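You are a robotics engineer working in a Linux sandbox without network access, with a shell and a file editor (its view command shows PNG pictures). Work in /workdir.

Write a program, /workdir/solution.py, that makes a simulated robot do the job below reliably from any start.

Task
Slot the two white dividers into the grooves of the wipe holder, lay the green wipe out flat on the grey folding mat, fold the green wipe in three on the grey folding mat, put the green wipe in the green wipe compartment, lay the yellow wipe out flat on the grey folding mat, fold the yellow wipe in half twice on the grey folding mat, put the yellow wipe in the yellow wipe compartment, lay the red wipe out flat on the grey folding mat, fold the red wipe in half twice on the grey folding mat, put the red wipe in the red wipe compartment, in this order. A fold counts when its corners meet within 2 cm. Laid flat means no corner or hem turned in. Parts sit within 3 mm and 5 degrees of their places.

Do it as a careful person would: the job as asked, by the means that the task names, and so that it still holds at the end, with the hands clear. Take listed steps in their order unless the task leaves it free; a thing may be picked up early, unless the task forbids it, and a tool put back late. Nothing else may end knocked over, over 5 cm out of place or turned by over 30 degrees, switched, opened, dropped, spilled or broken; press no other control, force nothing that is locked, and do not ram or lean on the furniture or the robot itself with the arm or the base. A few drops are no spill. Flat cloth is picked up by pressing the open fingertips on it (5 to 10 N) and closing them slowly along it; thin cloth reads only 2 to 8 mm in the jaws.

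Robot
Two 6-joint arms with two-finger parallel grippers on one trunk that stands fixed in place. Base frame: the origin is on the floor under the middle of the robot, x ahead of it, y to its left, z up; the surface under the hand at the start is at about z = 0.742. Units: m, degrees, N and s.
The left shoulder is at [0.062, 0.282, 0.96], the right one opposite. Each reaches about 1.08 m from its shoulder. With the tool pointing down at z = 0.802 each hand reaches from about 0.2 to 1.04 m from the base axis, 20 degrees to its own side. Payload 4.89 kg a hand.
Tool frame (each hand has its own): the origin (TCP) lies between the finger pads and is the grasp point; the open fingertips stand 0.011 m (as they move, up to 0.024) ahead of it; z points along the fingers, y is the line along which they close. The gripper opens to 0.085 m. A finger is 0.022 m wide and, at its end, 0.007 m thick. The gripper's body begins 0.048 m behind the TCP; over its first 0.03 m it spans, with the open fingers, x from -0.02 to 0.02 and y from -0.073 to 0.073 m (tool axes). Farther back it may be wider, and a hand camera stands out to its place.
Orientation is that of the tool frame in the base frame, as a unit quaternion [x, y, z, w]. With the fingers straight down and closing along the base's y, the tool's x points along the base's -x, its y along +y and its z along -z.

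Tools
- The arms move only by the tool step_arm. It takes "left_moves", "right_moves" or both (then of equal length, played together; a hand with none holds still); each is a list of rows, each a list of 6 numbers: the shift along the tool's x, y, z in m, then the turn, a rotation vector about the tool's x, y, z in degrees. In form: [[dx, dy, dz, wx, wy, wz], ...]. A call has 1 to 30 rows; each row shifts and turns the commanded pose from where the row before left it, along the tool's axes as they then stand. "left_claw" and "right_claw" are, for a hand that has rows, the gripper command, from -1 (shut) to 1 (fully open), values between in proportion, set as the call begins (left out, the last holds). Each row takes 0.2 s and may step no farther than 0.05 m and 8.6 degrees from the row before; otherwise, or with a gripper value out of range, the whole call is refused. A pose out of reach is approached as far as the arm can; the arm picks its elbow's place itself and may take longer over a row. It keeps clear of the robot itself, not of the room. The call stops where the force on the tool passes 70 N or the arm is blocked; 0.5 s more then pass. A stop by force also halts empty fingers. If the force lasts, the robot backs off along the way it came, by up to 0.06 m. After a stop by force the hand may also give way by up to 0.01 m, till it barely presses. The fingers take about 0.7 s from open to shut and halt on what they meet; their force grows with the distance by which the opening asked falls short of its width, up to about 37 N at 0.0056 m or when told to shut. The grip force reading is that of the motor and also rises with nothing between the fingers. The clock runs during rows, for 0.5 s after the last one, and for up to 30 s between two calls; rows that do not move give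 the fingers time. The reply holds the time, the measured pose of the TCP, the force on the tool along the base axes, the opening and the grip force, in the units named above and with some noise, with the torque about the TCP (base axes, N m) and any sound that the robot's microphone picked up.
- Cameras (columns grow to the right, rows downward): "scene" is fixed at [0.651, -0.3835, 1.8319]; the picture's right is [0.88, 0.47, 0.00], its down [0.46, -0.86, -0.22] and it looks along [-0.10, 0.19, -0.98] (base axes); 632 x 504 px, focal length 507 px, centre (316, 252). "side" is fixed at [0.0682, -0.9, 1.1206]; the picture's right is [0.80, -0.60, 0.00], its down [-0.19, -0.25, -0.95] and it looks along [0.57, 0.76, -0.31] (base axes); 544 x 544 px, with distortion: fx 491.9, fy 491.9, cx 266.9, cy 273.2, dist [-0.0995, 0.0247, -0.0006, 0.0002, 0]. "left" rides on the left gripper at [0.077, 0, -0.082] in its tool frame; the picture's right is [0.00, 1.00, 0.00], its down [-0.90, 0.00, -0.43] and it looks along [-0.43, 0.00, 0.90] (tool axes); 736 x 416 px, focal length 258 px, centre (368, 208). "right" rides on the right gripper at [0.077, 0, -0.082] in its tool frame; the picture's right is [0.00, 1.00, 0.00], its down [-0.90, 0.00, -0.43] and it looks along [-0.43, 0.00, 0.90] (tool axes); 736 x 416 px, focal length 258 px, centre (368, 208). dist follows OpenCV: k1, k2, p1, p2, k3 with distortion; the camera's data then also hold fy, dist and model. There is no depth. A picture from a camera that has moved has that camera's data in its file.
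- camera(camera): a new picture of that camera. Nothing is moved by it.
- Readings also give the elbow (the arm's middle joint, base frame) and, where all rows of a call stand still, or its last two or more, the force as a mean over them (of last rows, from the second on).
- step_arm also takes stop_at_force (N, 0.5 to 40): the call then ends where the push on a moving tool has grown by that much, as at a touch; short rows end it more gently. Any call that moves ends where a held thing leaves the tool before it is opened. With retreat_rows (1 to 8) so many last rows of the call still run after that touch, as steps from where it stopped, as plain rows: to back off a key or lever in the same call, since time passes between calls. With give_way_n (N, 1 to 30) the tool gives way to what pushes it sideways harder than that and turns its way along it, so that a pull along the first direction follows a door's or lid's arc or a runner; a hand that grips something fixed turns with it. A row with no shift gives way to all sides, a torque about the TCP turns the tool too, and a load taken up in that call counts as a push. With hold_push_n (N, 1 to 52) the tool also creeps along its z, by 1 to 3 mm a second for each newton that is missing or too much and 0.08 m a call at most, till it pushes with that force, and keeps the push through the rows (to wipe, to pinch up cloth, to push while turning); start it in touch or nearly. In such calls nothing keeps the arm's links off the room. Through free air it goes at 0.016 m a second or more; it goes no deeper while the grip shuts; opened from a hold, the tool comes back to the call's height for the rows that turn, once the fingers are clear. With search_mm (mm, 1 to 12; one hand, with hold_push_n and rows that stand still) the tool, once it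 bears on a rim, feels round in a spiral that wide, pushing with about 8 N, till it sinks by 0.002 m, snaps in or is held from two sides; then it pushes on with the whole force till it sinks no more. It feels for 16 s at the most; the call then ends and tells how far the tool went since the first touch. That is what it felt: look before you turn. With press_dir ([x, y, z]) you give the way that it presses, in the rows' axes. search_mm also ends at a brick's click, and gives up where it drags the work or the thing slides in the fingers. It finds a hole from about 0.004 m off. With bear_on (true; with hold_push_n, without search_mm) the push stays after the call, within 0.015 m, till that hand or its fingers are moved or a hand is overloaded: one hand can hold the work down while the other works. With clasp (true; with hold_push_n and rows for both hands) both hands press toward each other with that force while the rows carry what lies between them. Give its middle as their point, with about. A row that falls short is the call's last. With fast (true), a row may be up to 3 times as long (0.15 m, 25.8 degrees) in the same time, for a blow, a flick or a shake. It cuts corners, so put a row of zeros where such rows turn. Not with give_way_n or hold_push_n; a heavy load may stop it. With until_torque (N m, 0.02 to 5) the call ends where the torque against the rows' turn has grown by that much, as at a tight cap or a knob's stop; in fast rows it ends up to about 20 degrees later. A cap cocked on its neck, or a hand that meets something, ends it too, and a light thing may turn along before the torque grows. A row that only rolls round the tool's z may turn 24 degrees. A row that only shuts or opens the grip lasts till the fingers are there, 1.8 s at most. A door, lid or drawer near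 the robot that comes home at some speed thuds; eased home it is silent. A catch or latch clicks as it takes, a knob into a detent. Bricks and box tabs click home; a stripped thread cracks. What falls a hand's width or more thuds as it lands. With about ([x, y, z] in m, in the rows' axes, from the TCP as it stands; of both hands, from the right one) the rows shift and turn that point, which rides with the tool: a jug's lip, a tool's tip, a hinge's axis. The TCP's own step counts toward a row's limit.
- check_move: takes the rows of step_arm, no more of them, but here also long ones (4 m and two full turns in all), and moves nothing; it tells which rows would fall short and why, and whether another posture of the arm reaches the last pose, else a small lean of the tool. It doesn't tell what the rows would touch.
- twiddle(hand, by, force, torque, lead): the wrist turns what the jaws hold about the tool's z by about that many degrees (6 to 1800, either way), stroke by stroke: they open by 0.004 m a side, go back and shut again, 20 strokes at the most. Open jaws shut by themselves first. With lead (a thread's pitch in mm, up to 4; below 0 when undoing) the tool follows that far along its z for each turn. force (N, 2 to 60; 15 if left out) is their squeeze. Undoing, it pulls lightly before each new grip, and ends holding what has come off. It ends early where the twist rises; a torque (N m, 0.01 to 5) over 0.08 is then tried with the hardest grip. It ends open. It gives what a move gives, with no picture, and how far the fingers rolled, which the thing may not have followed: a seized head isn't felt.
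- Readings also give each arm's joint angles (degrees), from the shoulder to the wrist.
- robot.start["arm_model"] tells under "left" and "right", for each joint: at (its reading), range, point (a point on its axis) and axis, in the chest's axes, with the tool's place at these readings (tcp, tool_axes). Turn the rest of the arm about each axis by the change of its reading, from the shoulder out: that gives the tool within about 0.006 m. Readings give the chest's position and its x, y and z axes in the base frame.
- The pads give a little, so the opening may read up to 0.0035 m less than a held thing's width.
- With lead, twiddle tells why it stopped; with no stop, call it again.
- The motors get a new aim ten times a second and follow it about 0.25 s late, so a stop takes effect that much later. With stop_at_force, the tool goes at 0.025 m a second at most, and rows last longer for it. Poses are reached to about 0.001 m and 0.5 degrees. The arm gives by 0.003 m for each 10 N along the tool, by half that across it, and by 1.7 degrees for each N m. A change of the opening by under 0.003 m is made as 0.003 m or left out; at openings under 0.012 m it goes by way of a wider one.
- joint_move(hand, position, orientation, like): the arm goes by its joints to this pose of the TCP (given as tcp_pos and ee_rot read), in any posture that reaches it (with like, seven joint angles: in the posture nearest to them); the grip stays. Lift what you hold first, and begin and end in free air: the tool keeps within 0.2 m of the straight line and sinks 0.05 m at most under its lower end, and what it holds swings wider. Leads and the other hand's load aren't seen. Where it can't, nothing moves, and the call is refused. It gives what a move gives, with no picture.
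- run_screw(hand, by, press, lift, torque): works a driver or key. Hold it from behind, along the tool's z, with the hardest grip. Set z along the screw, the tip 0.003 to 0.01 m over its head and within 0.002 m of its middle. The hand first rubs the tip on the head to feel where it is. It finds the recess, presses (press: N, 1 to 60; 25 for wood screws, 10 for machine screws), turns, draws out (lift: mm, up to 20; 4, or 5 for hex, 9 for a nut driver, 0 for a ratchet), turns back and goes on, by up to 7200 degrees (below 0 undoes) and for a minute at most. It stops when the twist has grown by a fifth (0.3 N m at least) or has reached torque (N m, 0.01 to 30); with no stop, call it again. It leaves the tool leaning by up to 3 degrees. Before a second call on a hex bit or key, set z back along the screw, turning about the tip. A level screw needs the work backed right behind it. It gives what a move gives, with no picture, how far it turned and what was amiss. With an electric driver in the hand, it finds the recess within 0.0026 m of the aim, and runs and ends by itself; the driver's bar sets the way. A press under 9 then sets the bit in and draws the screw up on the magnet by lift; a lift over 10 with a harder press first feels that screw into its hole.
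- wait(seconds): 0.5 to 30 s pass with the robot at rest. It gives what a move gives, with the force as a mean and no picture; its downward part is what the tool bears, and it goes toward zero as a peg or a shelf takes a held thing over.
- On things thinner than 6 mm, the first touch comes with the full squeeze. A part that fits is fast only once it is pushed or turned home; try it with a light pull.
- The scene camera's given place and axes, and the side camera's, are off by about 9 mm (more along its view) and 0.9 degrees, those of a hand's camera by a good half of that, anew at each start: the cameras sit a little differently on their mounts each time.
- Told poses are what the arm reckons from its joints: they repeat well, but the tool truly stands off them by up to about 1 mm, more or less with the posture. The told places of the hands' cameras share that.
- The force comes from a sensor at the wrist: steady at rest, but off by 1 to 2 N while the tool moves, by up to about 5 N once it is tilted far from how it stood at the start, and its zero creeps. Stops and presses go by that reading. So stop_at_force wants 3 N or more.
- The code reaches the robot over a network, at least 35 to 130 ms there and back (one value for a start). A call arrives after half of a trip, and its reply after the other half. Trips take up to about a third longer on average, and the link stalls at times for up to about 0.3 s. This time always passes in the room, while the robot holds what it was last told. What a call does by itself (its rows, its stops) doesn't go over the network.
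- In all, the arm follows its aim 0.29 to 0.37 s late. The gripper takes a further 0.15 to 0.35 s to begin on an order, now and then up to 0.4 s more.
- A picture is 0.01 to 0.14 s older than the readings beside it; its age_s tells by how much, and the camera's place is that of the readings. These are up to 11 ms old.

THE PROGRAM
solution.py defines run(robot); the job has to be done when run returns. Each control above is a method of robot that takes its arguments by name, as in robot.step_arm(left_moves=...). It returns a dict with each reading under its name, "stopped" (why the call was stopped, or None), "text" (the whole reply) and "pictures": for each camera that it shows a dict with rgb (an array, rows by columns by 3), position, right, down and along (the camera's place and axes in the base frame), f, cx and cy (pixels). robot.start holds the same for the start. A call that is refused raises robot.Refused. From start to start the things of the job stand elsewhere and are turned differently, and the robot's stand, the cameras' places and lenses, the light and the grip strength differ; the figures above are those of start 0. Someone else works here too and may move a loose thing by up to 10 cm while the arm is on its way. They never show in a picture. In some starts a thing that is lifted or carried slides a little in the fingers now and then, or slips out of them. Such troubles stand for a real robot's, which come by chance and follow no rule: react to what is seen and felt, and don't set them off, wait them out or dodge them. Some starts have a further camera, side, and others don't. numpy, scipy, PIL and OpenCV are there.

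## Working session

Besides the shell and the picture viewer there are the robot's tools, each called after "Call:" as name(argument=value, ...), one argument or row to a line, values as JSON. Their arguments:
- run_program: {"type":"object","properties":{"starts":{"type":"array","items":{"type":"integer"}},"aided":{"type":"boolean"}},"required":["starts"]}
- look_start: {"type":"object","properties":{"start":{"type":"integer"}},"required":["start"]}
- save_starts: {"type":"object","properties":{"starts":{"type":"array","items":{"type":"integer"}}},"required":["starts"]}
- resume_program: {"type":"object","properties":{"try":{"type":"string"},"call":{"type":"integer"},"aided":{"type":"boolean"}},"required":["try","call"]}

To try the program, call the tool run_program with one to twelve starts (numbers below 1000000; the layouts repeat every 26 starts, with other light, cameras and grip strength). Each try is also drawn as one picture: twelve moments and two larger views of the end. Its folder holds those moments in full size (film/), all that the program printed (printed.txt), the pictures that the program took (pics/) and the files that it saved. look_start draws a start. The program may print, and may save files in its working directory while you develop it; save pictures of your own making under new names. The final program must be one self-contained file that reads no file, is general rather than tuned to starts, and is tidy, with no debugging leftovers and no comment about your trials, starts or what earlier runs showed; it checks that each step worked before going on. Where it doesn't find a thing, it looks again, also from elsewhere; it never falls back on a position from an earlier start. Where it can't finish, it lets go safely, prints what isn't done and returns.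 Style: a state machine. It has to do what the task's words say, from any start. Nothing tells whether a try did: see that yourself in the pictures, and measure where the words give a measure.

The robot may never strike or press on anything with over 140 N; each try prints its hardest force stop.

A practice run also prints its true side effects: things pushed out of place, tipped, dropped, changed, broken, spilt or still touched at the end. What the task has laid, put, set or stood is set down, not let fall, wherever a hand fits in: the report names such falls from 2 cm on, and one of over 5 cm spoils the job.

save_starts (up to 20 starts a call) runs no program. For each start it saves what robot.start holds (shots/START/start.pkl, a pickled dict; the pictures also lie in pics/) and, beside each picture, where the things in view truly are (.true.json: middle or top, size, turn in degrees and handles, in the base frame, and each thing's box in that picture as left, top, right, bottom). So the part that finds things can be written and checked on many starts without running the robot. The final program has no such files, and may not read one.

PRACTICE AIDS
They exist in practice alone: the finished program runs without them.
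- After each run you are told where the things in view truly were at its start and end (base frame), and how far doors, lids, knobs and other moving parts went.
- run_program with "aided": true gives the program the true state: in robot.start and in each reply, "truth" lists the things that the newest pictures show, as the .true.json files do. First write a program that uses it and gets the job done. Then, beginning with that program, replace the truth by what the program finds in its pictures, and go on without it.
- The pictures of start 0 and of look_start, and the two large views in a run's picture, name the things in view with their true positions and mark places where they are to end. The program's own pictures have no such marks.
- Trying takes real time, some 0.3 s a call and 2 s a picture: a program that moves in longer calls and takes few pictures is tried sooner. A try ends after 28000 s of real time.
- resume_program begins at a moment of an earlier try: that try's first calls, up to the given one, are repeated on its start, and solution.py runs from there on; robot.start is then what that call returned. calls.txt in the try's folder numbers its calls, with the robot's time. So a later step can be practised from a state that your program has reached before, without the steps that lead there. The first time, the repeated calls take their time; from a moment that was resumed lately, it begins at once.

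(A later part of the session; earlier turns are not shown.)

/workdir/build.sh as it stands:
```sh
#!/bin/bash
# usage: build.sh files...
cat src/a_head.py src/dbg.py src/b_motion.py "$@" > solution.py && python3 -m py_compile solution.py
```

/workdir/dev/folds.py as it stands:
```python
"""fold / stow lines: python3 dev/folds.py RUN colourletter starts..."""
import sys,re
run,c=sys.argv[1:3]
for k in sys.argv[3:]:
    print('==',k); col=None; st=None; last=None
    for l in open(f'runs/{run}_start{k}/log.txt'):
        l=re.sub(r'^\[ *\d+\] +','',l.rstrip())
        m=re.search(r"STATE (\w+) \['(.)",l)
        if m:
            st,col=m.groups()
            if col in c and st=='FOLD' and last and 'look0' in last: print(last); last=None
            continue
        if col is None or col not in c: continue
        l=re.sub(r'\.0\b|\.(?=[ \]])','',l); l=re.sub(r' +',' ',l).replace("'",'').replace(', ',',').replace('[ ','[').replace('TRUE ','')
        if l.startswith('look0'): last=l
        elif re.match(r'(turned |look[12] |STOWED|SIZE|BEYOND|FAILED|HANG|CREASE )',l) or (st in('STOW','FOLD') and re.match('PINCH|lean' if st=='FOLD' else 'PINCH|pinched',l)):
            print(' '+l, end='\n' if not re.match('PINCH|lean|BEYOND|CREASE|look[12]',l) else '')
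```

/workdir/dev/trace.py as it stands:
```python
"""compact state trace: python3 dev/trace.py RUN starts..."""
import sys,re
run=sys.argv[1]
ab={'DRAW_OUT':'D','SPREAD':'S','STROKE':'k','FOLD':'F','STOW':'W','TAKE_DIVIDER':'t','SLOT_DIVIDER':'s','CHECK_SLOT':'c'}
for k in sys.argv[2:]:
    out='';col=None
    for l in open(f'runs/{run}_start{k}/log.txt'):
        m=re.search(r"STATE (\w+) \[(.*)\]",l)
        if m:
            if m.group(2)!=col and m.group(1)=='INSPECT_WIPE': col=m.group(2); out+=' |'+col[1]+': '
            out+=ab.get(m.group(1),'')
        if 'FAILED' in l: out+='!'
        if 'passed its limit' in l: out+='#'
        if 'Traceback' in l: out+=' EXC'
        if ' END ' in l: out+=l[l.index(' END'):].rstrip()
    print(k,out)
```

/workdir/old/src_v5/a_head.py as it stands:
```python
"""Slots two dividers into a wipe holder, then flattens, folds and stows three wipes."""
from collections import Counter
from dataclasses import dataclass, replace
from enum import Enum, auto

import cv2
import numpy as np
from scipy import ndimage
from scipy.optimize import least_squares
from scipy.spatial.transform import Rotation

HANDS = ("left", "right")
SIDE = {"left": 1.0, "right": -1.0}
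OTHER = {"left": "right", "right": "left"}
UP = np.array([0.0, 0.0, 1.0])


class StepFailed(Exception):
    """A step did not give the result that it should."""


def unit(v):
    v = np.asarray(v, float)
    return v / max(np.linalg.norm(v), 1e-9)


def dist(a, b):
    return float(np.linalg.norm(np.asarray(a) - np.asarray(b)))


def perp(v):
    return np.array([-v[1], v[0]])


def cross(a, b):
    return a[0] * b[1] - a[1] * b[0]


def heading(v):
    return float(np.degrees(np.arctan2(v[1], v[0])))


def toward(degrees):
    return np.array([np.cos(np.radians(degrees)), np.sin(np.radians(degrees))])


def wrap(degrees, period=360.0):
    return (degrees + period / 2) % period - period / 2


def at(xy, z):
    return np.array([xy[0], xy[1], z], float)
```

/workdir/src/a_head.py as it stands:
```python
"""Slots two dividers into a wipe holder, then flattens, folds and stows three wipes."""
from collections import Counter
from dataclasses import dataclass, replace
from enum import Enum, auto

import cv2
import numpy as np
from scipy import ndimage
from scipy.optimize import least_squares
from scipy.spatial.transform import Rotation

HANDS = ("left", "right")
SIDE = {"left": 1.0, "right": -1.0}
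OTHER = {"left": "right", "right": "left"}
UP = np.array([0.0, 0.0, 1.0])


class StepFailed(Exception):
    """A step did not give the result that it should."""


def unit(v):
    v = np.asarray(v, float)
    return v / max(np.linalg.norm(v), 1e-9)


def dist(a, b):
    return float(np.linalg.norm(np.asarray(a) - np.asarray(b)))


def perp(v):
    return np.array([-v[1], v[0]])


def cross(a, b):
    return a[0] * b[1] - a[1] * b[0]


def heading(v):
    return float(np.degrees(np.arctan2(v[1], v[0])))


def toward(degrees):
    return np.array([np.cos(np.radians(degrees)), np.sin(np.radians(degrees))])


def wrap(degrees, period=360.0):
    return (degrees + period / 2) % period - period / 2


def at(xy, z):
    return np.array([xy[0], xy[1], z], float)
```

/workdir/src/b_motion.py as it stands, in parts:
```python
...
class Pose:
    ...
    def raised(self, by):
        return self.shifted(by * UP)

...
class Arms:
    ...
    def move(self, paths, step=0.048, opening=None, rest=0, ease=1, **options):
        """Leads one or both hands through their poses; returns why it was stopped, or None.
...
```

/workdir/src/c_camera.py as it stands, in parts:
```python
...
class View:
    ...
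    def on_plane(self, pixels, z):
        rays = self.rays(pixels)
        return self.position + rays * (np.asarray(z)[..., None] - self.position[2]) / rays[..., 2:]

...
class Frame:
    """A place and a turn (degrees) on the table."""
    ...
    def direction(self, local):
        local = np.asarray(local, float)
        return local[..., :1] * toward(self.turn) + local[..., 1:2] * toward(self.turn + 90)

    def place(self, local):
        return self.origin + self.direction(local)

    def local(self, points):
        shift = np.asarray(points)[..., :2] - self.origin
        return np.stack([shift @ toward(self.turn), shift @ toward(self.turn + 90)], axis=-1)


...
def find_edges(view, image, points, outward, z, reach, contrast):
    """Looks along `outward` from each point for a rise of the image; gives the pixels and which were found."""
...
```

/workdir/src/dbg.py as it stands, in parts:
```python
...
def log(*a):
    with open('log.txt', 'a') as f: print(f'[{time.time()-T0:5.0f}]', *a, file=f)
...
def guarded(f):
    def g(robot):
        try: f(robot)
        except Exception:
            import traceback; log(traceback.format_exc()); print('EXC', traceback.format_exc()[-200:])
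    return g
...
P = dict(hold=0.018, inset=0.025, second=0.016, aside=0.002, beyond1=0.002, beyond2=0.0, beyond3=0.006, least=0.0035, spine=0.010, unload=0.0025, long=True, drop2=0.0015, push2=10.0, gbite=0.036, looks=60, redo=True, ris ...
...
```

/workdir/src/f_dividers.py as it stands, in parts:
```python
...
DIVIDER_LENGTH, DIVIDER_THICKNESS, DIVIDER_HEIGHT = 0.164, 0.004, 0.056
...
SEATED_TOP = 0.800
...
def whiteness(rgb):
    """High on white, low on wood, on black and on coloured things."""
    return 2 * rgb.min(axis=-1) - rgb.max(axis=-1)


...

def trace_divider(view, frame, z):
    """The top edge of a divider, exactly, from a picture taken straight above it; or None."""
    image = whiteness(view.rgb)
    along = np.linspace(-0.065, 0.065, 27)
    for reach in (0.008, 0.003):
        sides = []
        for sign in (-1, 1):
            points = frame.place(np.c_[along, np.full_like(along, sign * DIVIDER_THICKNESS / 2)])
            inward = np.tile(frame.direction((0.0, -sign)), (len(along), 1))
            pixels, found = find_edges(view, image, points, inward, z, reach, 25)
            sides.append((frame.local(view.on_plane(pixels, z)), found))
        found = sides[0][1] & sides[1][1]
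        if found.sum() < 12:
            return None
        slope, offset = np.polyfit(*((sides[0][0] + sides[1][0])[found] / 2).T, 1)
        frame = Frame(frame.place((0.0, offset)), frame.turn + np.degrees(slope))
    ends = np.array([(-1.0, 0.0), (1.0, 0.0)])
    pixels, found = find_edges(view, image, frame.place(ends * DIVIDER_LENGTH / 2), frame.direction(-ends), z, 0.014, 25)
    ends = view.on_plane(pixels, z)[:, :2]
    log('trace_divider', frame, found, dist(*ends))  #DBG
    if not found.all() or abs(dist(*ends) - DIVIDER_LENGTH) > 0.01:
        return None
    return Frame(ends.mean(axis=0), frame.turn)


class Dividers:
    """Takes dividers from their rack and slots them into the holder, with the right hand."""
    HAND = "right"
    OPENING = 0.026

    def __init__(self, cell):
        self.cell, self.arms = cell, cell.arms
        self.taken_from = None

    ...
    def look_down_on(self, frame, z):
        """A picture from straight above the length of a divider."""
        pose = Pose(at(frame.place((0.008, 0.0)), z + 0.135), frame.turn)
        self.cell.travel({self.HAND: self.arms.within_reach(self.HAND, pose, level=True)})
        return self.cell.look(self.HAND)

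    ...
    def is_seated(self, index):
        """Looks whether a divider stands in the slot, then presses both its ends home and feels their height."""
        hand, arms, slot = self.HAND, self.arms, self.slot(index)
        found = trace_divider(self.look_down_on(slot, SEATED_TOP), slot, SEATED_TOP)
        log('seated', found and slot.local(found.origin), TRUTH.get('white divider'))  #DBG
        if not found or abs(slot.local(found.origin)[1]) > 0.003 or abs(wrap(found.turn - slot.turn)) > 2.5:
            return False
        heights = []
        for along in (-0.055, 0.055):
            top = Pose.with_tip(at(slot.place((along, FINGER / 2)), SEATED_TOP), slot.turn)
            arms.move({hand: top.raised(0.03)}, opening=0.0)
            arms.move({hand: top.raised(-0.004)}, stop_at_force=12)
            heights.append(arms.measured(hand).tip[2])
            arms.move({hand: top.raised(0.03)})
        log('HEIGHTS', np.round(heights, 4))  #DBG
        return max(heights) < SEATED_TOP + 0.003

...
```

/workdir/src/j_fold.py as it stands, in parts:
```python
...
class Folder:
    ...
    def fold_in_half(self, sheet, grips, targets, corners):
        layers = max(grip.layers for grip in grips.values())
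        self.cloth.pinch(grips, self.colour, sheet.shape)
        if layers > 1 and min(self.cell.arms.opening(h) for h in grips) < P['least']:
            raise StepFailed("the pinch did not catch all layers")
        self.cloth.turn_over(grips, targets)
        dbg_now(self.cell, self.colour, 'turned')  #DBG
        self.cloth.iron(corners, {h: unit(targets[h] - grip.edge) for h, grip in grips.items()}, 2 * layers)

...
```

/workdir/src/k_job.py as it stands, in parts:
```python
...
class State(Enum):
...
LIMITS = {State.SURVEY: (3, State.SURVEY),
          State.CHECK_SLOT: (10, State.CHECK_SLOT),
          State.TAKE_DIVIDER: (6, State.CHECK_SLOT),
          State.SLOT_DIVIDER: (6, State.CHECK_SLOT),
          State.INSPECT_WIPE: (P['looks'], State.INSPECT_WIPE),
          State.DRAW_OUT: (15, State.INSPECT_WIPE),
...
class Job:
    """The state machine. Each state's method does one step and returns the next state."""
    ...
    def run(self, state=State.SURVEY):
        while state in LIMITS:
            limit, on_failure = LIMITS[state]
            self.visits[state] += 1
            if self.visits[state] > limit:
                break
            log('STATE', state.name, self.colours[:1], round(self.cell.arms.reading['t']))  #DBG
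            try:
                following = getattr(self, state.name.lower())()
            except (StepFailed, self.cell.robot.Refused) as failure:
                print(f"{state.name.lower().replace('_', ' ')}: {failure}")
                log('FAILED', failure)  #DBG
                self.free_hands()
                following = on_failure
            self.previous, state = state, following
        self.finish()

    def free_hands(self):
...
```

```bash
cd /workdir; grep -n "trace_div" runs/070_start103/log.txt | cut -c1-150 | sed -n 2p; python3 - <<'E'
p='src/f_dividers.py'; s=open(p).read()
a=s.index('def trace_divider'); b=s.index('class Dividers')
s=s[:a]+'''def trace_sides(view, frame, z):
    """The line of a divider's top edge, exactly, from a picture taken straight above it; or None."""
    image = whiteness(view.rgb)
    along = np.linspace(-0.065, 0.065, 27)
    for reach in (0.008, 0.003):
        sides = []
        for sign in (-1, 1):
            points = frame.place(np.c_[along, np.full_like(along, sign * DIVIDER_THICKNESS / 2)])
            inward = np.tile(frame.direction((0.0, -sign)), (len(along), 1))
            pixels, found = find_edges(view, image, points, inward, z, reach, 25)
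            sides.append((frame.local(view.on_plane(pixels, z)), found))
        found = sides[0][1] & sides[1][1]
        if found.sum() < 12:
            return None
        slope, offset = np.polyfit(*((sides[0][0] + sides[1][0])[found] / 2).T, 1)
        frame = Frame(frame.place((0.0, offset)), frame.turn + np.degrees(slope))
    return frame


def trace_divider(view, frame, z):
    """The same, with the frame's origin midway between the divider's ends."""
    frame = trace_sides(view, frame, z)
    if frame is None:
        return None
    ends = np.array([(-1.0, 0.0), (1.0, 0.0)])
    pixels, found = find_edges(view, whiteness(view.rgb), frame.place(ends * DIVIDER_LENGTH / 2), frame.direction(-ends), z, 0.014, 25)
    ends = view.on_plane(pixels, z)[:, :2]
    log('trace_divider', frame, found, dist(*ends))  #DBG
    if not found.all() or abs(dist(*ends) - DIVIDER_LENGTH) > 0.01:
        return None
    return Frame(ends.mean(axis=0), frame.turn)


'''+s[b:]
s=s.replace("found = trace_divider(self.look_down_on(slot, SEATED_TOP), slot, SEATED_TOP)","found = trace_sides(self.look_down_on(slot, SEATED_TOP), slot, SEATED_TOP)")
s=s.replace("arms.move({hand: top.raised(-0.004)}, stop_at_force=12)","arms.move({hand: top.raised(-0.008)}, stop_at_force=12)")
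s=s.replace("return max(heights) < SEATED_TOP + 0.003","return np.abs(np.subtract(heights, SEATED_TOP)).max() < 0.003")
open(p,'w').write(s)

p='src/a_head.py'; s=open(p).read()
s=s.replace('''def unit(v):''','''class FoldSpoiled(StepFailed):
    """A step has pulled the layers of a wipe apart."""


def unit(v):''')
open(p,'w').write(s)
p='src/j_fold.py'; s=open(p).read()
s=s.replace('raise StepFailed("the pinch did not catch all layers")','raise FoldSpoiled("the pinch did not catch all layers")')
open(p,'w').write(s)
p='src/k_job.py'; s=open(p).read()
s=s.replace('''                self.free_hands()
                following = on_failure''','''                self.free_hands()
                self.folds = 0 if isinstance(failure, FoldSpoiled) else self.folds
                following = on_failure''')
open(p,'w').write(s)
E
cat > dev/full.py <<'E'
P['redo'] = False; LIMITS[State.INSPECT_WIPE] = (18, State.INSPECT_WIPE)
_next = Job.next_thing
def _nt(self):
    P['colour'] = self.colours[0] if self.colours else None
    return _next(self)
Job.next_thing = _nt
run = guarded(run)
E
./build.sh src/[c-k]_*.py dev/full.py; python3 -c "import solution"
```

```text
37:[   42] trace_divider Frame(origin=array([ 0.623 , -0.3378]), turn=np.float64(89.95415582951905)) [False  True] 0.163231887069711
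```

Call:
run_program(
  starts=[113,116,118,121,123,125],
  aided=true,
)

```text
start 113: the program ran to its end; ended at 682 s after 388 calls; force stops 0; side effects: none; picture: runs/071_start113/film.png
truly, at the start (base frame, m): white divider middle [0.851, -0.315, 0.78], turned -90.0 degrees; white divider middle [0.895, -0.315, 0.78], turned -90.0 degrees; green wipe middle [0.945, 0.1, 0.756], its own corners [[0.969, 0.131, 0.741], [0.907, 0.194, 0.763], [0.848, 0.034, 0.741], [0.963, -0.002, 0.745]], 31% lying open; grey folding mat top [0.638, 0.045, 0.741], turned -90.0 degrees; green wipe compartment top [0.744, -0.323, 0.744], turned -90.0 degrees; yellow wipe middle [0.548, 0.394, 0.756], its own corners [[0.52, 0.358, 0.741], [0.583, 0.293, 0.75], [0.608, 0.481, 0.741], [0.471, 0.508, 0.744]], 36% lying open; yellow wipe compartment top [0.582, -0.237, 0.744], turned -90.0 degrees; red wipe middle [0.806, 0.421, 0.756], its own corners [[0.778, 0.449, 0.741], [0.701, 0.412, 0.753], [0.884, 0.385, 0.742], [0.916, 0.487, 0.746]], 35% lying open; red wipe compartment top [0.582, -0.409, 0.744], turned -90.0 degrees
truly, at the end (base frame, m): white divider middle [0.674, -0.237, 0.772], turned -90.0 degrees; white divider middle [0.672, -0.41, 0.772], turned -90.0 degrees; green wipe middle [0.735, -0.321, 0.753], its own corners [[0.752, -0.19, 0.745], [0.698, -0.197, 0.748], [0.699, -0.455, 0.745], [0.744, -0.435, 0.745]], 27% lying open; grey folding mat top [0.638, 0.045, 0.741], turned -90.0 degrees; green wipe compartment top [0.744, -0.323, 0.744], turned -90.0 degrees; yellow wipe middle [0.585, -0.236, 0.749], its own corners [[0.508, -0.3, 0.745], [0.511, -0.3, 0.755], [0.52, -0.291, 0.754], [0.536, -0.301, 0.76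]], 27% lying open; yellow wipe compartment top [0.582, -0.237, 0.744], turned -90.0 degrees; red wipe middle [0.598, -0.414, 0.751], its own corners [[0.552, -0.48, 0.755], [0.547, -0.473, 0.759], [0.535, -0.481, 0.748], [0.525, -0.474, 0.751]], 26% lying open; red wipe compartment top [0.582, -0.409, 0.744], turned -90.0 degrees
Done.

start 116: the program ran to its end; ended at 1372 s after 731 calls; force stops 0; side effects: none; picture: runs/071_start116/film.png
truly, at the start (base frame, m): white divider middle [0.801, -0.465, 0.78], turned -90.0 degrees; white divider middle [0.845, -0.465, 0.78], turned -90.0 degrees; green wipe middle [0.867, -0.039, 0.754], its own corners [[0.888, 0.01, 0.743], [0.821, 0.057, 0.749], [0.807, -0.134, 0.741], [0.923, -0.116, 0.741]], 39% lying open; grey folding mat top [0.588, -0.105, 0.741], turned -90.0 degrees; green wipe compartment top [0.694, -0.473, 0.744], turned -90.0 degrees; yellow wipe middle [0.526, 0.202, 0.757], its own corners [[0.503, 0.173, 0.742], [0.561, 0.104, 0.761], [0.592, 0.272, 0.741], [0.49, 0.306, 0.741]], 36% lying open; yellow wipe compartment top [0.532, -0.387, 0.744], turned -90.0 degrees; red wipe middle [0.819, 0.264, 0.756], its own corners [[0.78, 0.291, 0.741], [0.719, 0.223, 0.761], [0.906, 0.253, 0.741], [0.862, 0.34, 0.743]], 27% lying open; red wipe compartment top [0.532, -0.559, 0.744], turned -90.0 degrees
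truly, at the end (base frame, m): white divider middle [0.623, -0.385, 0.772], turned -90.0 degrees; white divider middle [0.624, -0.558, 0.772], turned -90.0 degrees; green wipe middle [0.684, -0.468, 0.753], its own corners [[0.72, -0.335, 0.753], [0.716, -0.604, 0.752], [0.637, -0.594, 0.746], [0.655, -0.332, 0.749]], 27% lying open; grey folding mat top [0.588, -0.105, 0.741], turned -90.0 degrees; green wipe compartment top [0.694, -0.473, 0.744], turned -90.0 degrees; yellow wipe middle [0.526, -0.391, 0.751], its own corners [[0.46, -0.336, 0.763], [0.464, -0.319, 0.748], [0.449, -0.339, 0.762], [0.49, -0.328, 0.748]], 27% lying open; yellow wipe compartment top [0.532, -0.387, 0.744], turned -90.0 degrees; red wipe middle [0.552, -0.562, 0.752], its own corners [[0.476, -0.507, 0.759], [0.465, -0.519, 0.756], [0.497, -0.51, 0.765], [0.486, -0.524, 0.759]], 26% lying open; red wipe compartment top [0.532, -0.559, 0.744], turned -90.0 degrees
spread: the wipe slipped from the fingers
fold: the pinch did not catch all layers
fold: the pinch did not catch all layers
Done.

start 118: the program ran to its end; ended at 968 s after 533 calls; force stops 1, the hardest at 81 N; side effects: none; picture: runs/071_start118/film.png
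truly, at the start (base frame, m): white divider middle [0.901, -0.465, 0.78], turned -90.0 degrees; white divider middle [0.945, -0.465, 0.78], turned -90.0 degrees; green wipe middle [0.985, -0.047, 0.755], its own corners [[1.002, -0.011, 0.741], [0.937, 0.05, 0.761], [0.932, -0.134, 0.741], [1.046, -0.156, 0.744]], 32% lying open; grey folding mat top [0.688, -0.105, 0.741], turned -90.0 degrees; green wipe compartment top [0.794, -0.473, 0.744], turned -90.0 degrees; yellow wipe middle [0.605, 0.198, 0.759], its own corners [[0.567, 0.157, 0.741], [0.629, 0.104, 0.762], [0.689, 0.259, 0.741], [0.578, 0.287, 0.743]], 27% lying open; yellow wipe compartment top [0.632, -0.387, 0.744], turned -90.0 degrees; red wipe middle [0.891, 0.246, 0.757], its own corners [[0.861, 0.263, 0.741], [0.792, 0.205, 0.75], [0.973, 0.229, 0.742], [0.987, 0.301, 0.741]], 34% lying open; red wipe compartment top [0.632, -0.559, 0.744], turned -90.0 degrees
truly, at the end (base frame, m): white divider middle [0.724, -0.387, 0.772], turned -90.0 degrees; white divider middle [0.724, -0.56, 0.772], turned -90.0 degrees; green wipe middle [0.783, -0.449, 0.757], its own corners [[0.772, -0.334, 0.745], [0.809, -0.348, 0.745], [0.849, -0.486, 0.752], [0.754, -0.579, 0.751]], 30% lying open; grey folding mat top [0.688, -0.105, 0.741], turned -90.0 degrees; green wipe compartment top [0.794, -0.473, 0.744], turned -90.0 degrees; yellow wipe middle [0.628, -0.382, 0.751], its own corners [[0.568, -0.424, 0.752], [0.549, -0.43, 0.764], [0.558, -0.443, 0.762], [0.558, -0.386, 0.755]], 26% lying open; yellow wipe compartment top [0.632, -0.387, 0.744], turned -90.0 degrees; red wipe middle [0.635, -0.559, 0.751], its own corners [[0.571, -0.611, 0.755], [0.58, -0.612, 0.763], [0.559, -0.627,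 0.747], [0.559, -0.613, 0.756]], 25% lying open; red wipe compartment top [0.632, -0.559, 0.744], turned -90.0 degrees
fold: the pinch did not catch all layers
Done.

start 121: the program ran to its end; ended at 1126 s after 645 calls; force stops 0; side effects: none; picture: runs/071_start121/film.png
truly, at the start (base frame, m): white divider middle [0.751, -0.415, 0.78], turned -90.0 degrees; white divider middle [0.795, -0.415, 0.78], turned -90.0 degrees; green wipe middle [0.835, -0.01, 0.754], its own corners [[0.85, 0.032, 0.741], [0.8, 0.091, 0.745], [0.817, -0.079, 0.741], [0.889, -0.098, 0.741]], 41% lying open; grey folding mat top [0.538, -0.055, 0.741], turned -90.0 degrees; green wipe compartment top [0.644, -0.423, 0.744], turned -90.0 degrees; yellow wipe middle [0.473, 0.319, 0.755], its own corners [[0.455, 0.296, 0.741], [0.489, 0.213, 0.748], [0.522, 0.401, 0.741], [0.459, 0.42, 0.741]], 34% lying open; yellow wipe compartment top [0.482, -0.337, 0.744], turned -90.0 degrees; red wipe middle [0.73, 0.33, 0.754], its own corners [[0.693, 0.353, 0.741], [0.618, 0.317, 0.753], [0.772, 0.325, 0.756], [0.816, 0.406, 0.743]], 31% lying open; red wipe compartment top [0.482, -0.509, 0.744], turned -90.0 degrees
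truly, at the end (base frame, m): white divider middle [0.574, -0.337, 0.772], turned -90.0 degrees; white divider middle [0.574, -0.509, 0.772], turned -90.0 degrees; green wipe middle [0.635, -0.425, 0.754], its own corners [[0.66, -0.561, 0.751], [0.666, -0.292, 0.745], [0.618, -0.3, 0.763], [0.59, -0.541, 0.747]], 26% lying open; grey folding mat top [0.538, -0.055, 0.741], turned -90.0 degrees; green wipe compartment top [0.644, -0.423, 0.744], turned -90.0 degrees; yellow wipe middle [0.487, -0.336, 0.751], its own corners [[0.42, -0.268, 0.758], [0.429, -0.275, 0.755], [0.441, -0.27, 0.762], [0.415, -0.273, 0.745]], 25% lying open; yellow wipe compartment top [0.482, -0.337, 0.744], turned -90.0 degrees; red wipe middle [0.485, -0.509, 0.75], its own corners [[0.408, -0.443, 0.747], [0.435, -0.445, 0.751], [0.42, -0.45, 0.752], [0.412, -0.449, 0.755]], 27% lying open; red wipe compartment top [0.482, -0.509, 0.744], turned -90.0 degrees
fold: the pinch did not catch all layers
spread: a hand did not get to its place
draw out: the pinch did not catch the wipe
Done.

start 123: the program ran to its end; ended at 784 s after 418 calls; force stops 0; side effects: none; picture: runs/071_start123/film.png
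truly, at the start (base frame, m): white divider middle [0.851, -0.465, 0.78], turned -90.0 degrees; white divider middle [0.895, -0.465, 0.78], turned -90.0 degrees; green wipe middle [0.969, -0.031, 0.754], its own corners [[0.974, 0.008, 0.741], [0.905, 0.052, 0.756], [0.936, -0.126, 0.741], [1.061, -0.133, 0.742]], 34% lying open; grey folding mat top [0.638, -0.105, 0.741], turned -90.0 degrees; green wipe compartment top [0.744, -0.473, 0.744], turned -90.0 degrees; yellow wipe middle [0.587, 0.192, 0.756], its own corners [[0.573, 0.159, 0.741], [0.631, 0.101, 0.753], [0.638, 0.287, 0.741], [0.495, 0.291, 0.743]], 34% lying open; yellow wipe compartment top [0.582, -0.387, 0.744], turned -90.0 degrees; red wipe middle [0.883, 0.249, 0.755], its own corners [[0.842, 0.275, 0.741], [0.783, 0.221, 0.748], [0.967, 0.188, 0.741], [0.972, 0.299, 0.741]], 37% lying open; red wipe compartment top [0.582, -0.559, 0.744], turned -90.0 degrees
truly, at the end (base frame, m): white divider middle [0.674, -0.385, 0.772], turned -90.0 degrees; white divider middle [0.674, -0.558, 0.772], turned -90.0 degrees; green wipe middle [0.741, -0.467, 0.753], its own corners [[0.704, -0.337, 0.745], [0.707, -0.602, 0.746], [0.703, -0.569, 0.747], [0.802, -0.356, 0.746]], 28% lying open; grey folding mat top [0.638, -0.105, 0.741], turned -90.0 degrees; green wipe compartment top [0.744, -0.473, 0.744], turned -90.0 degrees; yellow wipe middle [0.692, -0.086, 0.747], its own corners [[0.569, 0.062, 0.745], [0.816, -0.017, 0.743], [0.822, -0.207, 0.741], [0.586, -0.212, 0.747]], 71% lying open; yellow wipe compartment top [0.582, -0.387, 0.744], turned -90.0 degrees; red wipe middle [0.883, 0.249, 0.755], its own corners [[0.842, 0.275, 0.741], [0.783, 0.221, 0.748], [0.967, 0.188, 0.741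], [0.972, 0.299, 0.741]], 37% lying open; red wipe compartment top [0.582, -0.559, 0.744], turned -90.0 degrees
Not done: the yellow wipe, the red wipe

start 125: the program ran to its end; ended at 866 s after 462 calls; force stops 0; side effects: none; picture: runs/071_start125/film.png
truly, at the start (base frame, m): white divider middle [0.851, -0.365, 0.78], turned -90.0 degrees; white divider middle [0.895, -0.365, 0.78], turned -90.0 degrees; green wipe middle [0.923, 0.056, 0.754], its own corners [[0.944, 0.097, 0.741], [0.878, 0.157, 0.761], [0.896, -0.043, 0.741], [0.954, -0.047, 0.741]], 30% lying open; grey folding mat top [0.638, -0.005, 0.741], turned -90.0 degrees; green wipe compartment top [0.744, -0.373, 0.744], turned -90.0 degrees; yellow wipe middle [0.555, 0.335, 0.756], its own corners [[0.538, 0.313, 0.741], [0.576, 0.231, 0.75], [0.593, 0.413, 0.741], [0.548, 0.435, 0.741]], 32% lying open; yellow wipe compartment top [0.582, -0.287, 0.744], turned -90.0 degrees; red wipe middle [0.871, 0.384, 0.755], its own corners [[0.839, 0.395, 0.741], [0.788, 0.325, 0.756], [0.967, 0.336, 0.741], [0.955, 0.495, 0.745]], 37% lying open; red wipe compartment top [0.582, -0.459, 0.744], turned -90.0 degrees
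truly, at the end (base frame, m): white divider middle [0.674, -0.286, 0.772], turned -90.0 degrees; white divider middle [0.674, -0.459, 0.772], turned -90.0 degrees; green wipe middle [0.731, -0.369, 0.754], its own corners [[0.697, -0.239, 0.745], [0.717, -0.507, 0.752], [0.743, -0.499, 0.745], [0.792, -0.255, 0.751]], 27% lying open; grey folding mat top [0.638, -0.005, 0.741], turned -90.0 degrees; green wipe compartment top [0.744, -0.373, 0.744], turned -90.0 degrees; yellow wipe middle [0.629, 0.016, 0.744], its own corners [[0.754, -0.129, 0.752], [0.767, 0.133, 0.743], [0.505, 0.162, 0.747], [0.494, -0.1, 0.76]], 97% lying open; yellow wipe compartment top [0.582, -0.287, 0.744], turned -90.0 degrees; red wipe middle [0.871, 0.384, 0.755], its own corners [[0.839, 0.395, 0.741], [0.788, 0.325, 0.756], [0.967, 0.336, 0.741], [0.955, 0.495, 0.745]], 37% lying open; red wipe compartment top [0.582, -0.459, 0.744], turned -90.0 degrees
fold: the wipe slipped from the fingers
spread: a hand did not get to its place
spread: the wipe slipped from the fingers
Not done: the yellow wipe, the red wipe
```

```bash
cd /workdir; python3 dev/trace.py 071 113 116 118 121 123 125; python3 dev/folds.py 071 gyr 113 116 118 121 123 125 | grep -v "FAILED the pinch did not catch the wipe" | sed -E 's/ miss \[[^]]*\] dent \[[^]]*\]//; s/PINCH //g' | cut -c1-170
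```

```text
113 tsctsc |g: DSSFW |y: DSFFW |r: DSSSSFFW END [] 682
116 tsctsc |g: DSSkFSSFW |y: DSS!SFFSSDSSFFW |r: DSSFF!SSDSSFF!SSFFW END [] 1372
118 tsctsc |g: DSSSSSFW# |y: DSSFF!SSDSSFFW |r: DSSSFFW END [] 968
121 tsctsc |g: DSDSSFW |y: DSSkSkSFF!DSSSkFFW |r: DSkSkS!SSD!DSkSFFW END [] 1126
123 tsctsc |g: DDSSFW |y: DSSSSkSkSkSkDSSDSS END ['the yellow wipe', 'the red wipe'] 784
125 tsctsc |g: DSSF!SSFW |y: DSS!S!SSDSDSSSkSkSkS END ['the yellow wipe', 'the red wipe'] 866
== 113
look0 g 0.99 146,156,11 -125,174,1 -144,-98,1 131,-114,8
 [(l,1,1,0.0039),(r,1,1,0.0036)] turned g 0.35 147,157,8 48,155,14 46,-108,7 131,-114,8
 look1 g 0.36 146,157,9 46,155,12 43,-107,6 131,-114,8 SIZE 1 [[5,6],[1,9]]
 [(l,3,7,0.0057),(r,3,7,0.0109)] chew [0.0047,0.0109] chew [0.0047,0.0109] chew [0.0047,0.0109] pinched g 0.27 142,160,14 74,146,16 64,-105,8 131,-114,8
 HANG high 0.0044 0.0109 12,237,-65 -15,220,0 -12,-32,5 9,-33,-73
 HANG laid 22,233,-8 -16,222,8 -11,-32,5 11,-12,-8
 STOWED g 0.27 113,-234,4 59,-241,7 60,-499,4 105,-479,4
 BEYOND -17 [-6 -4] SIZE -1 [[-6,-34],[6,-2]]
look0 y 0.99 -121,166,1 156,150,1 130,-117,12 -138,-103,9
 [(l,1,0,0.0044),(r,1,0,0.0052)] lean 45 turned y 0.51 -125,170,1 -108,163,16 -127,-106,4 -140,-103,8 max2d 18 3d 24
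 look1 y 0.51 -125,170,1 -120,164,13 -127,-106,4 -140,-103,7 max2d 13 3d 14 SIZE 1 [[1,3],[-2,7]]
 [(l,2,0,0.0109)] chew [0.0099] lean 45 turned y 0.27 -125,170,1 -116,179,12 -106,172,15 -115,153,19 max2d 26 3d 27
 look2 y 0.27 -125,170,1 -117,179,11 -105,174,10 -115,163,16 max2d 20 3d 22 SIZE 2 [[3,12],[10,3]]
 bite 52 width 145.5 [(r,4,0,0.0068)] chew [0.0057] chew [0.006] chew [0.0057] pinched y 0.23 -125,170,1 -117,179,12 -106,174,11 -115,159,16 max2d 20 3d 22
 HANG high 0.0057 18,-71,-114 -8,-66,-115 -16,-56,-102 -27,-67,-83
 STOWED y 0.27 -131,-344,4 -128,-344,14 -119,-335,13 -103,-345,19 max2d 28 3d 32
 BEYOND -9 [1 2] SIZE -1 [[9,1],[1,4]]
look0 r 0.99 -140,-129,6 128,-129,14 136,145,10 -136,142,13
 [(l,1,1,0.0021),(r,1,1,0.0029)] lean 45 turned r 0.5 -140,-134,4 -131,-129,6 -128,140,11 -135,140,8 max2d 10 3d 10
 look1 r 0.48 -140,-134,3 -133,-118,3 -139,142,6 -136,140,5 max2d 17 3d 17 SIZE 1 [[-6,1],[-0,8]]
 [(l,2,0,0.0047)] lean 45 turned r 0.26 -123,133,20 -125,128,15 -136,151,4 -136,141,2 max2d 25 3d 28
 look2 r 0.26 -121,149,11 -122,141,14 -136,151,3 -136,140,1 max2d 17 3d 20 SIZE 2 [[4,5],[4,6]]
 bite 50 width 143.4 [(r,4,0,0.0068)] chew [0.0044] pinched r 0.21 -120,140,12 -122,136,14 -135,148,3 -137,140,2 max2d 18 3d 21
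 HANG high 0.0039 -18,-68,-87 -16,-63,-92 -4,-71,-107 30,-60,-118
 STOWED r 0.26 -87,-524,14 -92,-517,18 -104,-525,7 -114,-518,10 max2d 28 3d 28
 BEYOND 5 [15 -6] SIZE -1 [[10,-2],[5,2]]
== 116
look0 g 0.99 134,144,5 -141,128,1 -128,-145,1 147,-126,5
 [(l,1,0,0.0032),(r,1,0,0.0023)] turned g 0.38 134,144,4 41,127,4 61,-134,4 147,-126,5
 look1 g 0.39 134,144,4 39,126,3 61,-134,4 147,-126,5 SIZE 1 [[2,29],[1,8]]
look0 g 0.97 131,142,13 122,-128,14 -142,-121,17 -136,148,1
 [(l,1,0,0.0023),(r,1,0,0.0029)] turned g 0.36 130,143,13 123,-128,14 25,-120,8 41,145,7
 look1 g 0.36 130,143,13 123,-128,14 25,-120,10 40,146,6 SIZE 1 [[8,7],[10,6]]
 [(l,3,5,0.0088),(r,3,5,0.0059)] chew [0.0065,0.0072] chew [0.0076,0.0065] chew [0.0065,0.0049] pinched g 0.24 131,144,13 124,-130,14 58,-117,21 72,142,17
 HANG high 0.0065 0.0049 20,240,-68 16,-35,-62 -13,-25,16 -7,236,-0
 HANG laid 43,240,-4 37,-31,-3 -13,-24,15 -5,237,6
 STOWED g 0.27 132,-230,12 128,-499,11 49,-489,5 67,-227,8
 BEYOND -9 [-8 5] SIZE -1 [[-20,-26],[5,-0]]
 FAILED the wipe slipped from the fingers
look0 y 0.99 -132,-128,2 144,-114,6 133,155,11 -139,147,1
 [(l,1,0,0.0023),(r,1,0,0.0032)] lean 30 turned y 0.49 148,-112,5 141,-116,3 135,155,10 112,156,17 max2d 23 3d 24
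 look1 y 0.49 160,-105,3 141,-116,3 135,155,9 128,157,17 max2d 22 3d 22 SIZE 1 [[-10,10],[1,2]]
 [(l,2,6,0.0036)] lean 45 turned y 0.28 153,154,12 135,131,17 137,155,5 130,166,14 max2d 35 3d 35
 look2 y 0.28 153,155,8 135,157,14 137,155,4 132,167,10 max2d 24 3d 24 SIZE 2 [[5,25],[8,9]]
 SIZE 1 [[5,25],[-131,-131]]
look0 y 0.97 -134,-124,18 -135,146,13 129,149,4 125,-110,17
 [(l,1,0,0.0023),(r,1,0,0.0029)] lean 30 turned y 0.49 132,-125,6 124,142,19 124,154,1 137,-112,14 max2d 14 3d 22
 look1 y 0.5 135,-128,4 133,139,1 128,154,1 141,-115,11 max2d 16 3d 16 SIZE 1 [[-1,3],[5,13]]
 [(l,2,6,0.0043)] lean 45 turned y 0.26 141,146,21 130,139,1 128,154,1 147,129,9 max2d 31 3d 32
 look2 y 0.26 141,154,15 129,139,1 128,154,1 147,131,9 max2d 30 3d 31 SIZE 2 [[2,14],[-2,13]]
 bite 50.8 width 142.2 [(r,4,0,0.0076)] chew [0.004] pinched y 0.23 140,153,19 129,139,1 128,154,1 145,130,14 max2d 29 3d 32
 HANG high 0.0040 -20,56,-115 0,64,-113 -2,50,-138 -8,64,-76
 STOWED y 0.27 -128,-231,22 -124,-214,7 -139,-234,21 -98,-223,7 max2d 42 3d 45
 BEYOND 1 [-8 -4] SIZE -1 [[9,13],[4,7]]
look0 r 0.98 -134,-133,5 135,-117,15 129,150,12 -144,142,3
 [(l,1,0,0.0029),(r,1,0,0.0023)] lean 33 turned r 0.49 136,-115,12 135,-120,11 129,150,12 112,151,17 max2d 17 3d 18
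 look1 r 0.5 139,-120,8 139,-120,6 129,150,11 123,152,12 max2d 6 3d 6 SIZE 1 [[5,1],[9,0]]
 [(l,2,6,0.0076)] chew [0.0029] FAILED the pinch did not catch all layers
look0 r 0.97 -141,175,1 123,150,10 116,-119,1 -152,-101,14
 [(l,1,0,0.0029),(r,1,0,0.0049)] lean 33 turned r 0.49 104,156,16 123,150,10 115,-119,1 99,-116,3 max2d 20 3d 21
 look1 r 0.5 116,155,12 124,150,10 115,-119,1 99,-116,3 max2d 16 3d 16 SIZE 1 [[2,-8],[11,6]]
 [(l,2,0,0.0029)] FAILED the pinch did not catch all layers
look0 r 0.97 -137,150,1 126,138,16 135,-130,6 -139,-122,13
 [(l,1,0,0.004),(r,1,0,0.0036)] lean 30 turned r 0.49 125,139,18 134,138,17 135,-130,2 120,-131,3 max2d 15 3d 15
 look1 r 0.5 136,139,15 138,138,15 136,-130,2 120,-131,2 max2d 16 3d 16 SIZE 1 [[0,-1],[11,-0]]
 [(l,2,6,0.004)] lean 45 turned r 0.26 137,146,13 139,138,14 134,112,20 126,122,13 max2d 34 3d 35
 look2 r 0.26 138,146,11 140,138,13 124,133,14 121,141,14 max2d 19 3d 19 SIZE 2 [[6,3],[6,8]]
 bite 52.8 width 145.5 [(r,4,0,0.0076)] chew [0.0059] chew [0.0072] chew [0.0072] pinched r 0.21 135,145,14 137,138,16 125,126,25 114,139,15 max2d 23 3d 24
 HANG high 0.0068 3,58,-111 1,44,-122 -38,61,-70 -29,48,-87
 STOWED r 0.26 -112,-402,18 -123,-414,15 -91,-405,24 -102,-419,18 max2d 33 3d 34
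 BEYOND 4 [10 -9] SIZE -1 [[-10,11],[8,3]]
== 118
look0 g 0.98 -155,133,5 118,143,5 131,-127,11 -141,-139,10
 [(l,1,0,0.0028),(r,1,0,0.0028)] turned g 0.36 29,136,5 118,143,5 132,-127,11 32,-114,34
 look1 g 0.35 28,136,5 118,143,5 132,-127,11 28,-118,31 SIZE 1 [[10,2],[10,3]]
 [(l,3,5,0.0032),(r,3,5,0.0028)] pinched g 0.3 51,131,29 118,144,5 132,-127,10 62,-121,4
 HANG high 0.0032 0.0028 -12,241,7 5,214,-81 41,93,-136 -17,-14,-6
 HANG laid 0,241,37 29,224,-7 68,89,-2 -18,-14,-4
 STOWED g 0.3 84,-228,4 121,-242,4 161,-380,11 66,-473,10 max2d 40 3d 40
 BEYOND 12 [-2 18] SIZE -1 [[56,17],[-19,24]]
look0 y 0.98 -143,-129,1 125,-120,10 132,150,10 -139,142,13
 [(l,1,0,0.0015),(r,1,0,0.0056)] chew [0.0015,0.0028] lean 45 turned y 0.51 -145,-129,1 -136,-112,8 -138,146,9 -147,141,12 max2d 19 3d 20
 look1 y 0.5 -145,-129,1 -142,-112,3 -141,146,4 -151,147,5 max2d 17 3d 17 SIZE 1 [[2,-1],[0,8]]
 [(l,2,0,0.0028)] FAILED the pinch did not catch all layers
look0 y 0.96 -146,-128,12 -136,142,1 135,142,5 129,-121,3
 [(l,1,3,0.0015),(r,1,3,0.0015)] lean 45 turned y 0.53 -146,-130,10 -139,140,1 -134,138,15 -122,-118,15 max2d 27 3d 27
 look1 y 0.5 -146,-129,8 -144,139,1 -147,137,18 -127,-121,15 max2d 21 3d 22 SIZE 1 [[8,-2],[4,10]]
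 [(l,2,0,0.0052)] lean 45 turned y 0.27 -151,133,7 -144,137,1 -146,147,16 -132,147,11 max2d 24 3d 24
 look2 y 0.27 -151,135,6 -144,137,1 -147,148,14 -132,148,9 max2d 23 3d 23 SIZE 2 [[4,-3],[9,10]]
 bite 53.9 width 147.1 [(r,4,0,0.0036)] pinched y 0.22 -150,135,8 -144,137,1 -146,147,16 -129,148,10 max2d 25 3d 25
 HANG high 0.0036 -23,-48,-102 27,-46,-147 -22,-66,-129 -11,-7,-116
 STOWED y 0.26 -120,-318,11 -139,-324,23 -130,-337,21 -130,-280,14 max2d 45 3d 46
 BEYOND 1 [-11 8] SIZE -1 [[-4,24],[7,-9]]
look0 r 0.97 141,-122,5 -136,-120,1 -141,149,6 132,144,1
 [(l,1,1,0.008),(r,1,1,0.0024)] chew [0.002,0.002] lean 45 turned r 0.52 -127,-120,10 -137,-122,1 -145,150,6 -133,147,10 max2d 12 3d 14
 look1 r 0.52 -128,-121,5 -137,-122,1 -145,150,5 -134,147,11 max2d 11 3d 13 SIZE 1 [[3,1],[1,11]]
 [(l,2,0,0.0052)] lean 45 turned r 0.26 -131,142,14 -142,118,19 -145,150,2 -133,152,10 max2d 35 3d 36
 look2 r 0.26 -130,148,8 -137,140,17 -145,150,1 -134,153,6 max2d 15 3d 20 SIZE 2 [[3,2],[4,5]]
 bite 51.7 width 142.3 [(r,4,0,0.0071)] chew [0.006] chew [0.0056] chew [0.006] pinched r 0.21 -132,148,12 -135,138,20 -145,150,2 -135,153,9 max2d 16 3d 24
 HANG high 0.0052 -34,-60,-98 -43,-60,-82 -14,-78,-116 -17,-64,-115
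 STOWED r 0.25 -117,-505,14 -108,-506,22 -129,-521,6 -129,-507,15 max2d 26 3d 30
 BEYOND -9 [-6 4] SIZE -1 [[-5,2],[-1,-3]]
== 121
look0 g 0.96 133,-123,9 138,147,12 -128,164,8 -141,-107,9
 [(l,1,1,0.0029),(r,1,1,0.0029)] turned g 0.36 131,-124,10 140,147,11 61,143,20 16,-98,1
 look1 g 0.36 131,-124,10 140,148,11 58,143,20 14,-98,1 SIZE 1 [[12,0],[-1,8]]
 [(l,3,8,0.0053),(r,3,8,0.0043)] pinched g 0.26 129,-124,9 148,146,11 93,138,25 56,-100,6
 HANG high 0.0048 0.0040 4,-43,-60 19,228,-69 6,220,17 -19,-18,-10
 HANG laid 32,-35,-11 42,229,-10 2,219,15 -19,-16,-11
 STOWED g 0.26 121,-506,10 127,-237,4 79,-245,22 51,-486,6
 BEYOND -12 [-5 1] SIZE -1 [[-31,-14],[4,5]]
look0 y 0.98 -142,-129,5 134,-120,3 129,149,11 -144,148,1
 [(l,1,0,0.0029),(r,1,0,0.0029)] lean 45 turned y 0.5 122,-124,17 134,-122,2 129,149,12 111,148,19 max2d 18 3d 19
 look1 y 0.5 131,-125,11 134,-122,2 130,149,10 125,150,14 max2d 5 3d 10 SIZE 1 [[5,4],[6,-1]]
 [(l,2,0,0.0032)] FAILED the pinch did not catch all layers
look0 y 0.98 -139,154,1 -142,-118,1 132,-127,10 131,134,1
 [(l,1,0,0.0029),(r,1,0,0.0076)] chew [0.0029,0.0079] lean 45 turned y 0.5 125,145,19 117,-117,17 132,-127,10 133,134,2 max2d 18 3d 22
 look1 y 0.5 135,145,18 127,-117,14 134,-127,7 132,133,1 max2d 12 3d 21 SIZE 1 [[1,1],[5,-1]]
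 [(l,2,0,0.0036)] lean 45 turned y 0.26 134,153,10 136,141,9 134,133,30 131,133,1 max2d 20 3d 29
 look2 y 0.26 136,152,6 134,148,8 135,145,19 131,133,1 max2d 20 3d 22 SIZE 2 [[9,2],[3,2]]
 bite 51.4 width 141.4 [(r,4,0,0.0072)] chew [0.0065] chew [0.0048] pinched y 0.22 136,152,10 133,142,10 132,141,24 131,133,1 max2d 20 3d 24
 HANG high 0.0040 -16,73,-107 -21,61,-99 -47,51,-87 7,70,-113
 STOWED y 0.25 -119,-213,17 -110,-220,14 -98,-215,21 -124,-218,4 max2d 26 3d 31
 BEYOND -6 [3 -2] SIZE -1 [[5,10],[5,-2]]
 FAILED a hand did not get to its place
look0 r 0.98 137,148,13 142,-127,15 -129,-132,3 -125,139,12
 [(l,1,0,0.0089),(r,1,0,0.0032)] chew [0.0079,0.0029] lean 45 turned r 0.49 140,147,11 141,-128,14 138,-127,14 130,136,17 max2d 15 3d 16
 look1 r 0.49 141,147,10 144,-128,10 145,-127,12 138,137,14 max2d 10 3d 11 SIZE 1 [[-2,3],[4,-1]]
 [(l,2,0,0.004)] lean 45 turned r 0.26 143,147,6 142,128,9 135,145,12 137,148,12 max2d 21 3d 21
 look2 r 0.26 144,147,4 143,128,6 135,147,8 139,148,8 max2d 21 3d 21 SIZE 2 [[8,2],[3,7]]
 bite 52.5 width 142.9 [(r,4,0,0.0056)] chew [0.0048] pinched r 0.21 144,147,5 141,128,8 134,147,8 138,149,9 max2d 21 3d 21
 HANG high 0.0048 -6,59,-121 -18,69,-82 -15,63,-101 -12,64,-114
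 STOWED r 0.27 -131,-388,6 -104,-390,10 -119,-395,11 -127,-394,14 max2d 27 3d 27
 BEYOND -9 [1 -2] SIZE -1 [[1,8],[-2,4]]
== 123
look0 g 0.97 -157,121,8 -128,-151,1 144,-128,2 118,137,3
 [(l,1,1,0.0025),(r,1,1,0.0025)] turned g 0.37 16,124,13 50,-136,5 144,-127,1 117,138,3
 look1 g 0.37 16,124,13 49,-136,5 144,-127,1 117,138,3 SIZE 1 [[10,4],[10,6]]
 [(l,3,6,0.0047),(r,3,6,0.0096)] chew [0.0047,0.0084] chew [0.0047,0.0077] chew [0.0047,0.0077] pinched g 0.28 44,120,24 82,-136,20 144,-128,1 113,139,3
 HANG high 0.0043 0.0071 -15,235,1 -5,-28,15 -14,-20,-70 34,216,-62
 HANG laid -10,238,18 -4,-28,14 -22,2,5 65,222,-8
 STOWED g 0.28 66,-233,4 69,-498,5 65,-465,6 164,-252,5 max2d 33 3d 33
 BEYOND -8 [-1 7] SIZE -1 [[-24,-9],[9,1]]
== 125
look0 g 0.98 -126,-127,14 138,-127,13 139,149,10 -135,147,2
 [(l,1,1,0.0029),(r,1,1,0.0019)] FAILED the wipe slipped from the fingers
 look1 g 0.53 109,173,10 -121,36,13 -33,-181,14 -79,30,3 max2d 42 3d 44 SIZE 1 [[111,162],[21,-25]]
look0 g 0.96 -138,152,4 -137,-122,3 138,-122,9 133,142,10
 [(l,1,0,0.0036),(r,1,0,0.0048)] turned g 0.36 26,141,6 44,-122,6 137,-123,9 134,142,9
 look1 g 0.36 25,141,6 43,-123,5 137,-123,8 134,142,9 SIZE 1 [[9,4],[13,5]]
 [(l,3,5,0.0048),(r,3,5,0.0103)] chew [0.0048,0.0091] chew [0.0048,0.0101] chew [0.0048,0.0096] pinched g 0.25 62,139,4 75,-127,20 144,-121,10 133,135,12
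 HANG high 0.0048 0.0089 -11,236,-10 -3,-31,14 7,-17,-74 23,218,-65
 HANG laid -13,234,-2 -3,-31,14 20,-20,-8 61,221,-2
 STOWED g 0.27 60,-233,4 80,-501,11 106,-493,4 155,-249,10 max2d 27 3d 28
 BEYOND -16 [-7 7] SIZE -1 [[-28,-16],[12,-0]]
 FAILED a hand did not get to its place
 FAILED the wipe slipped from the fingers
```

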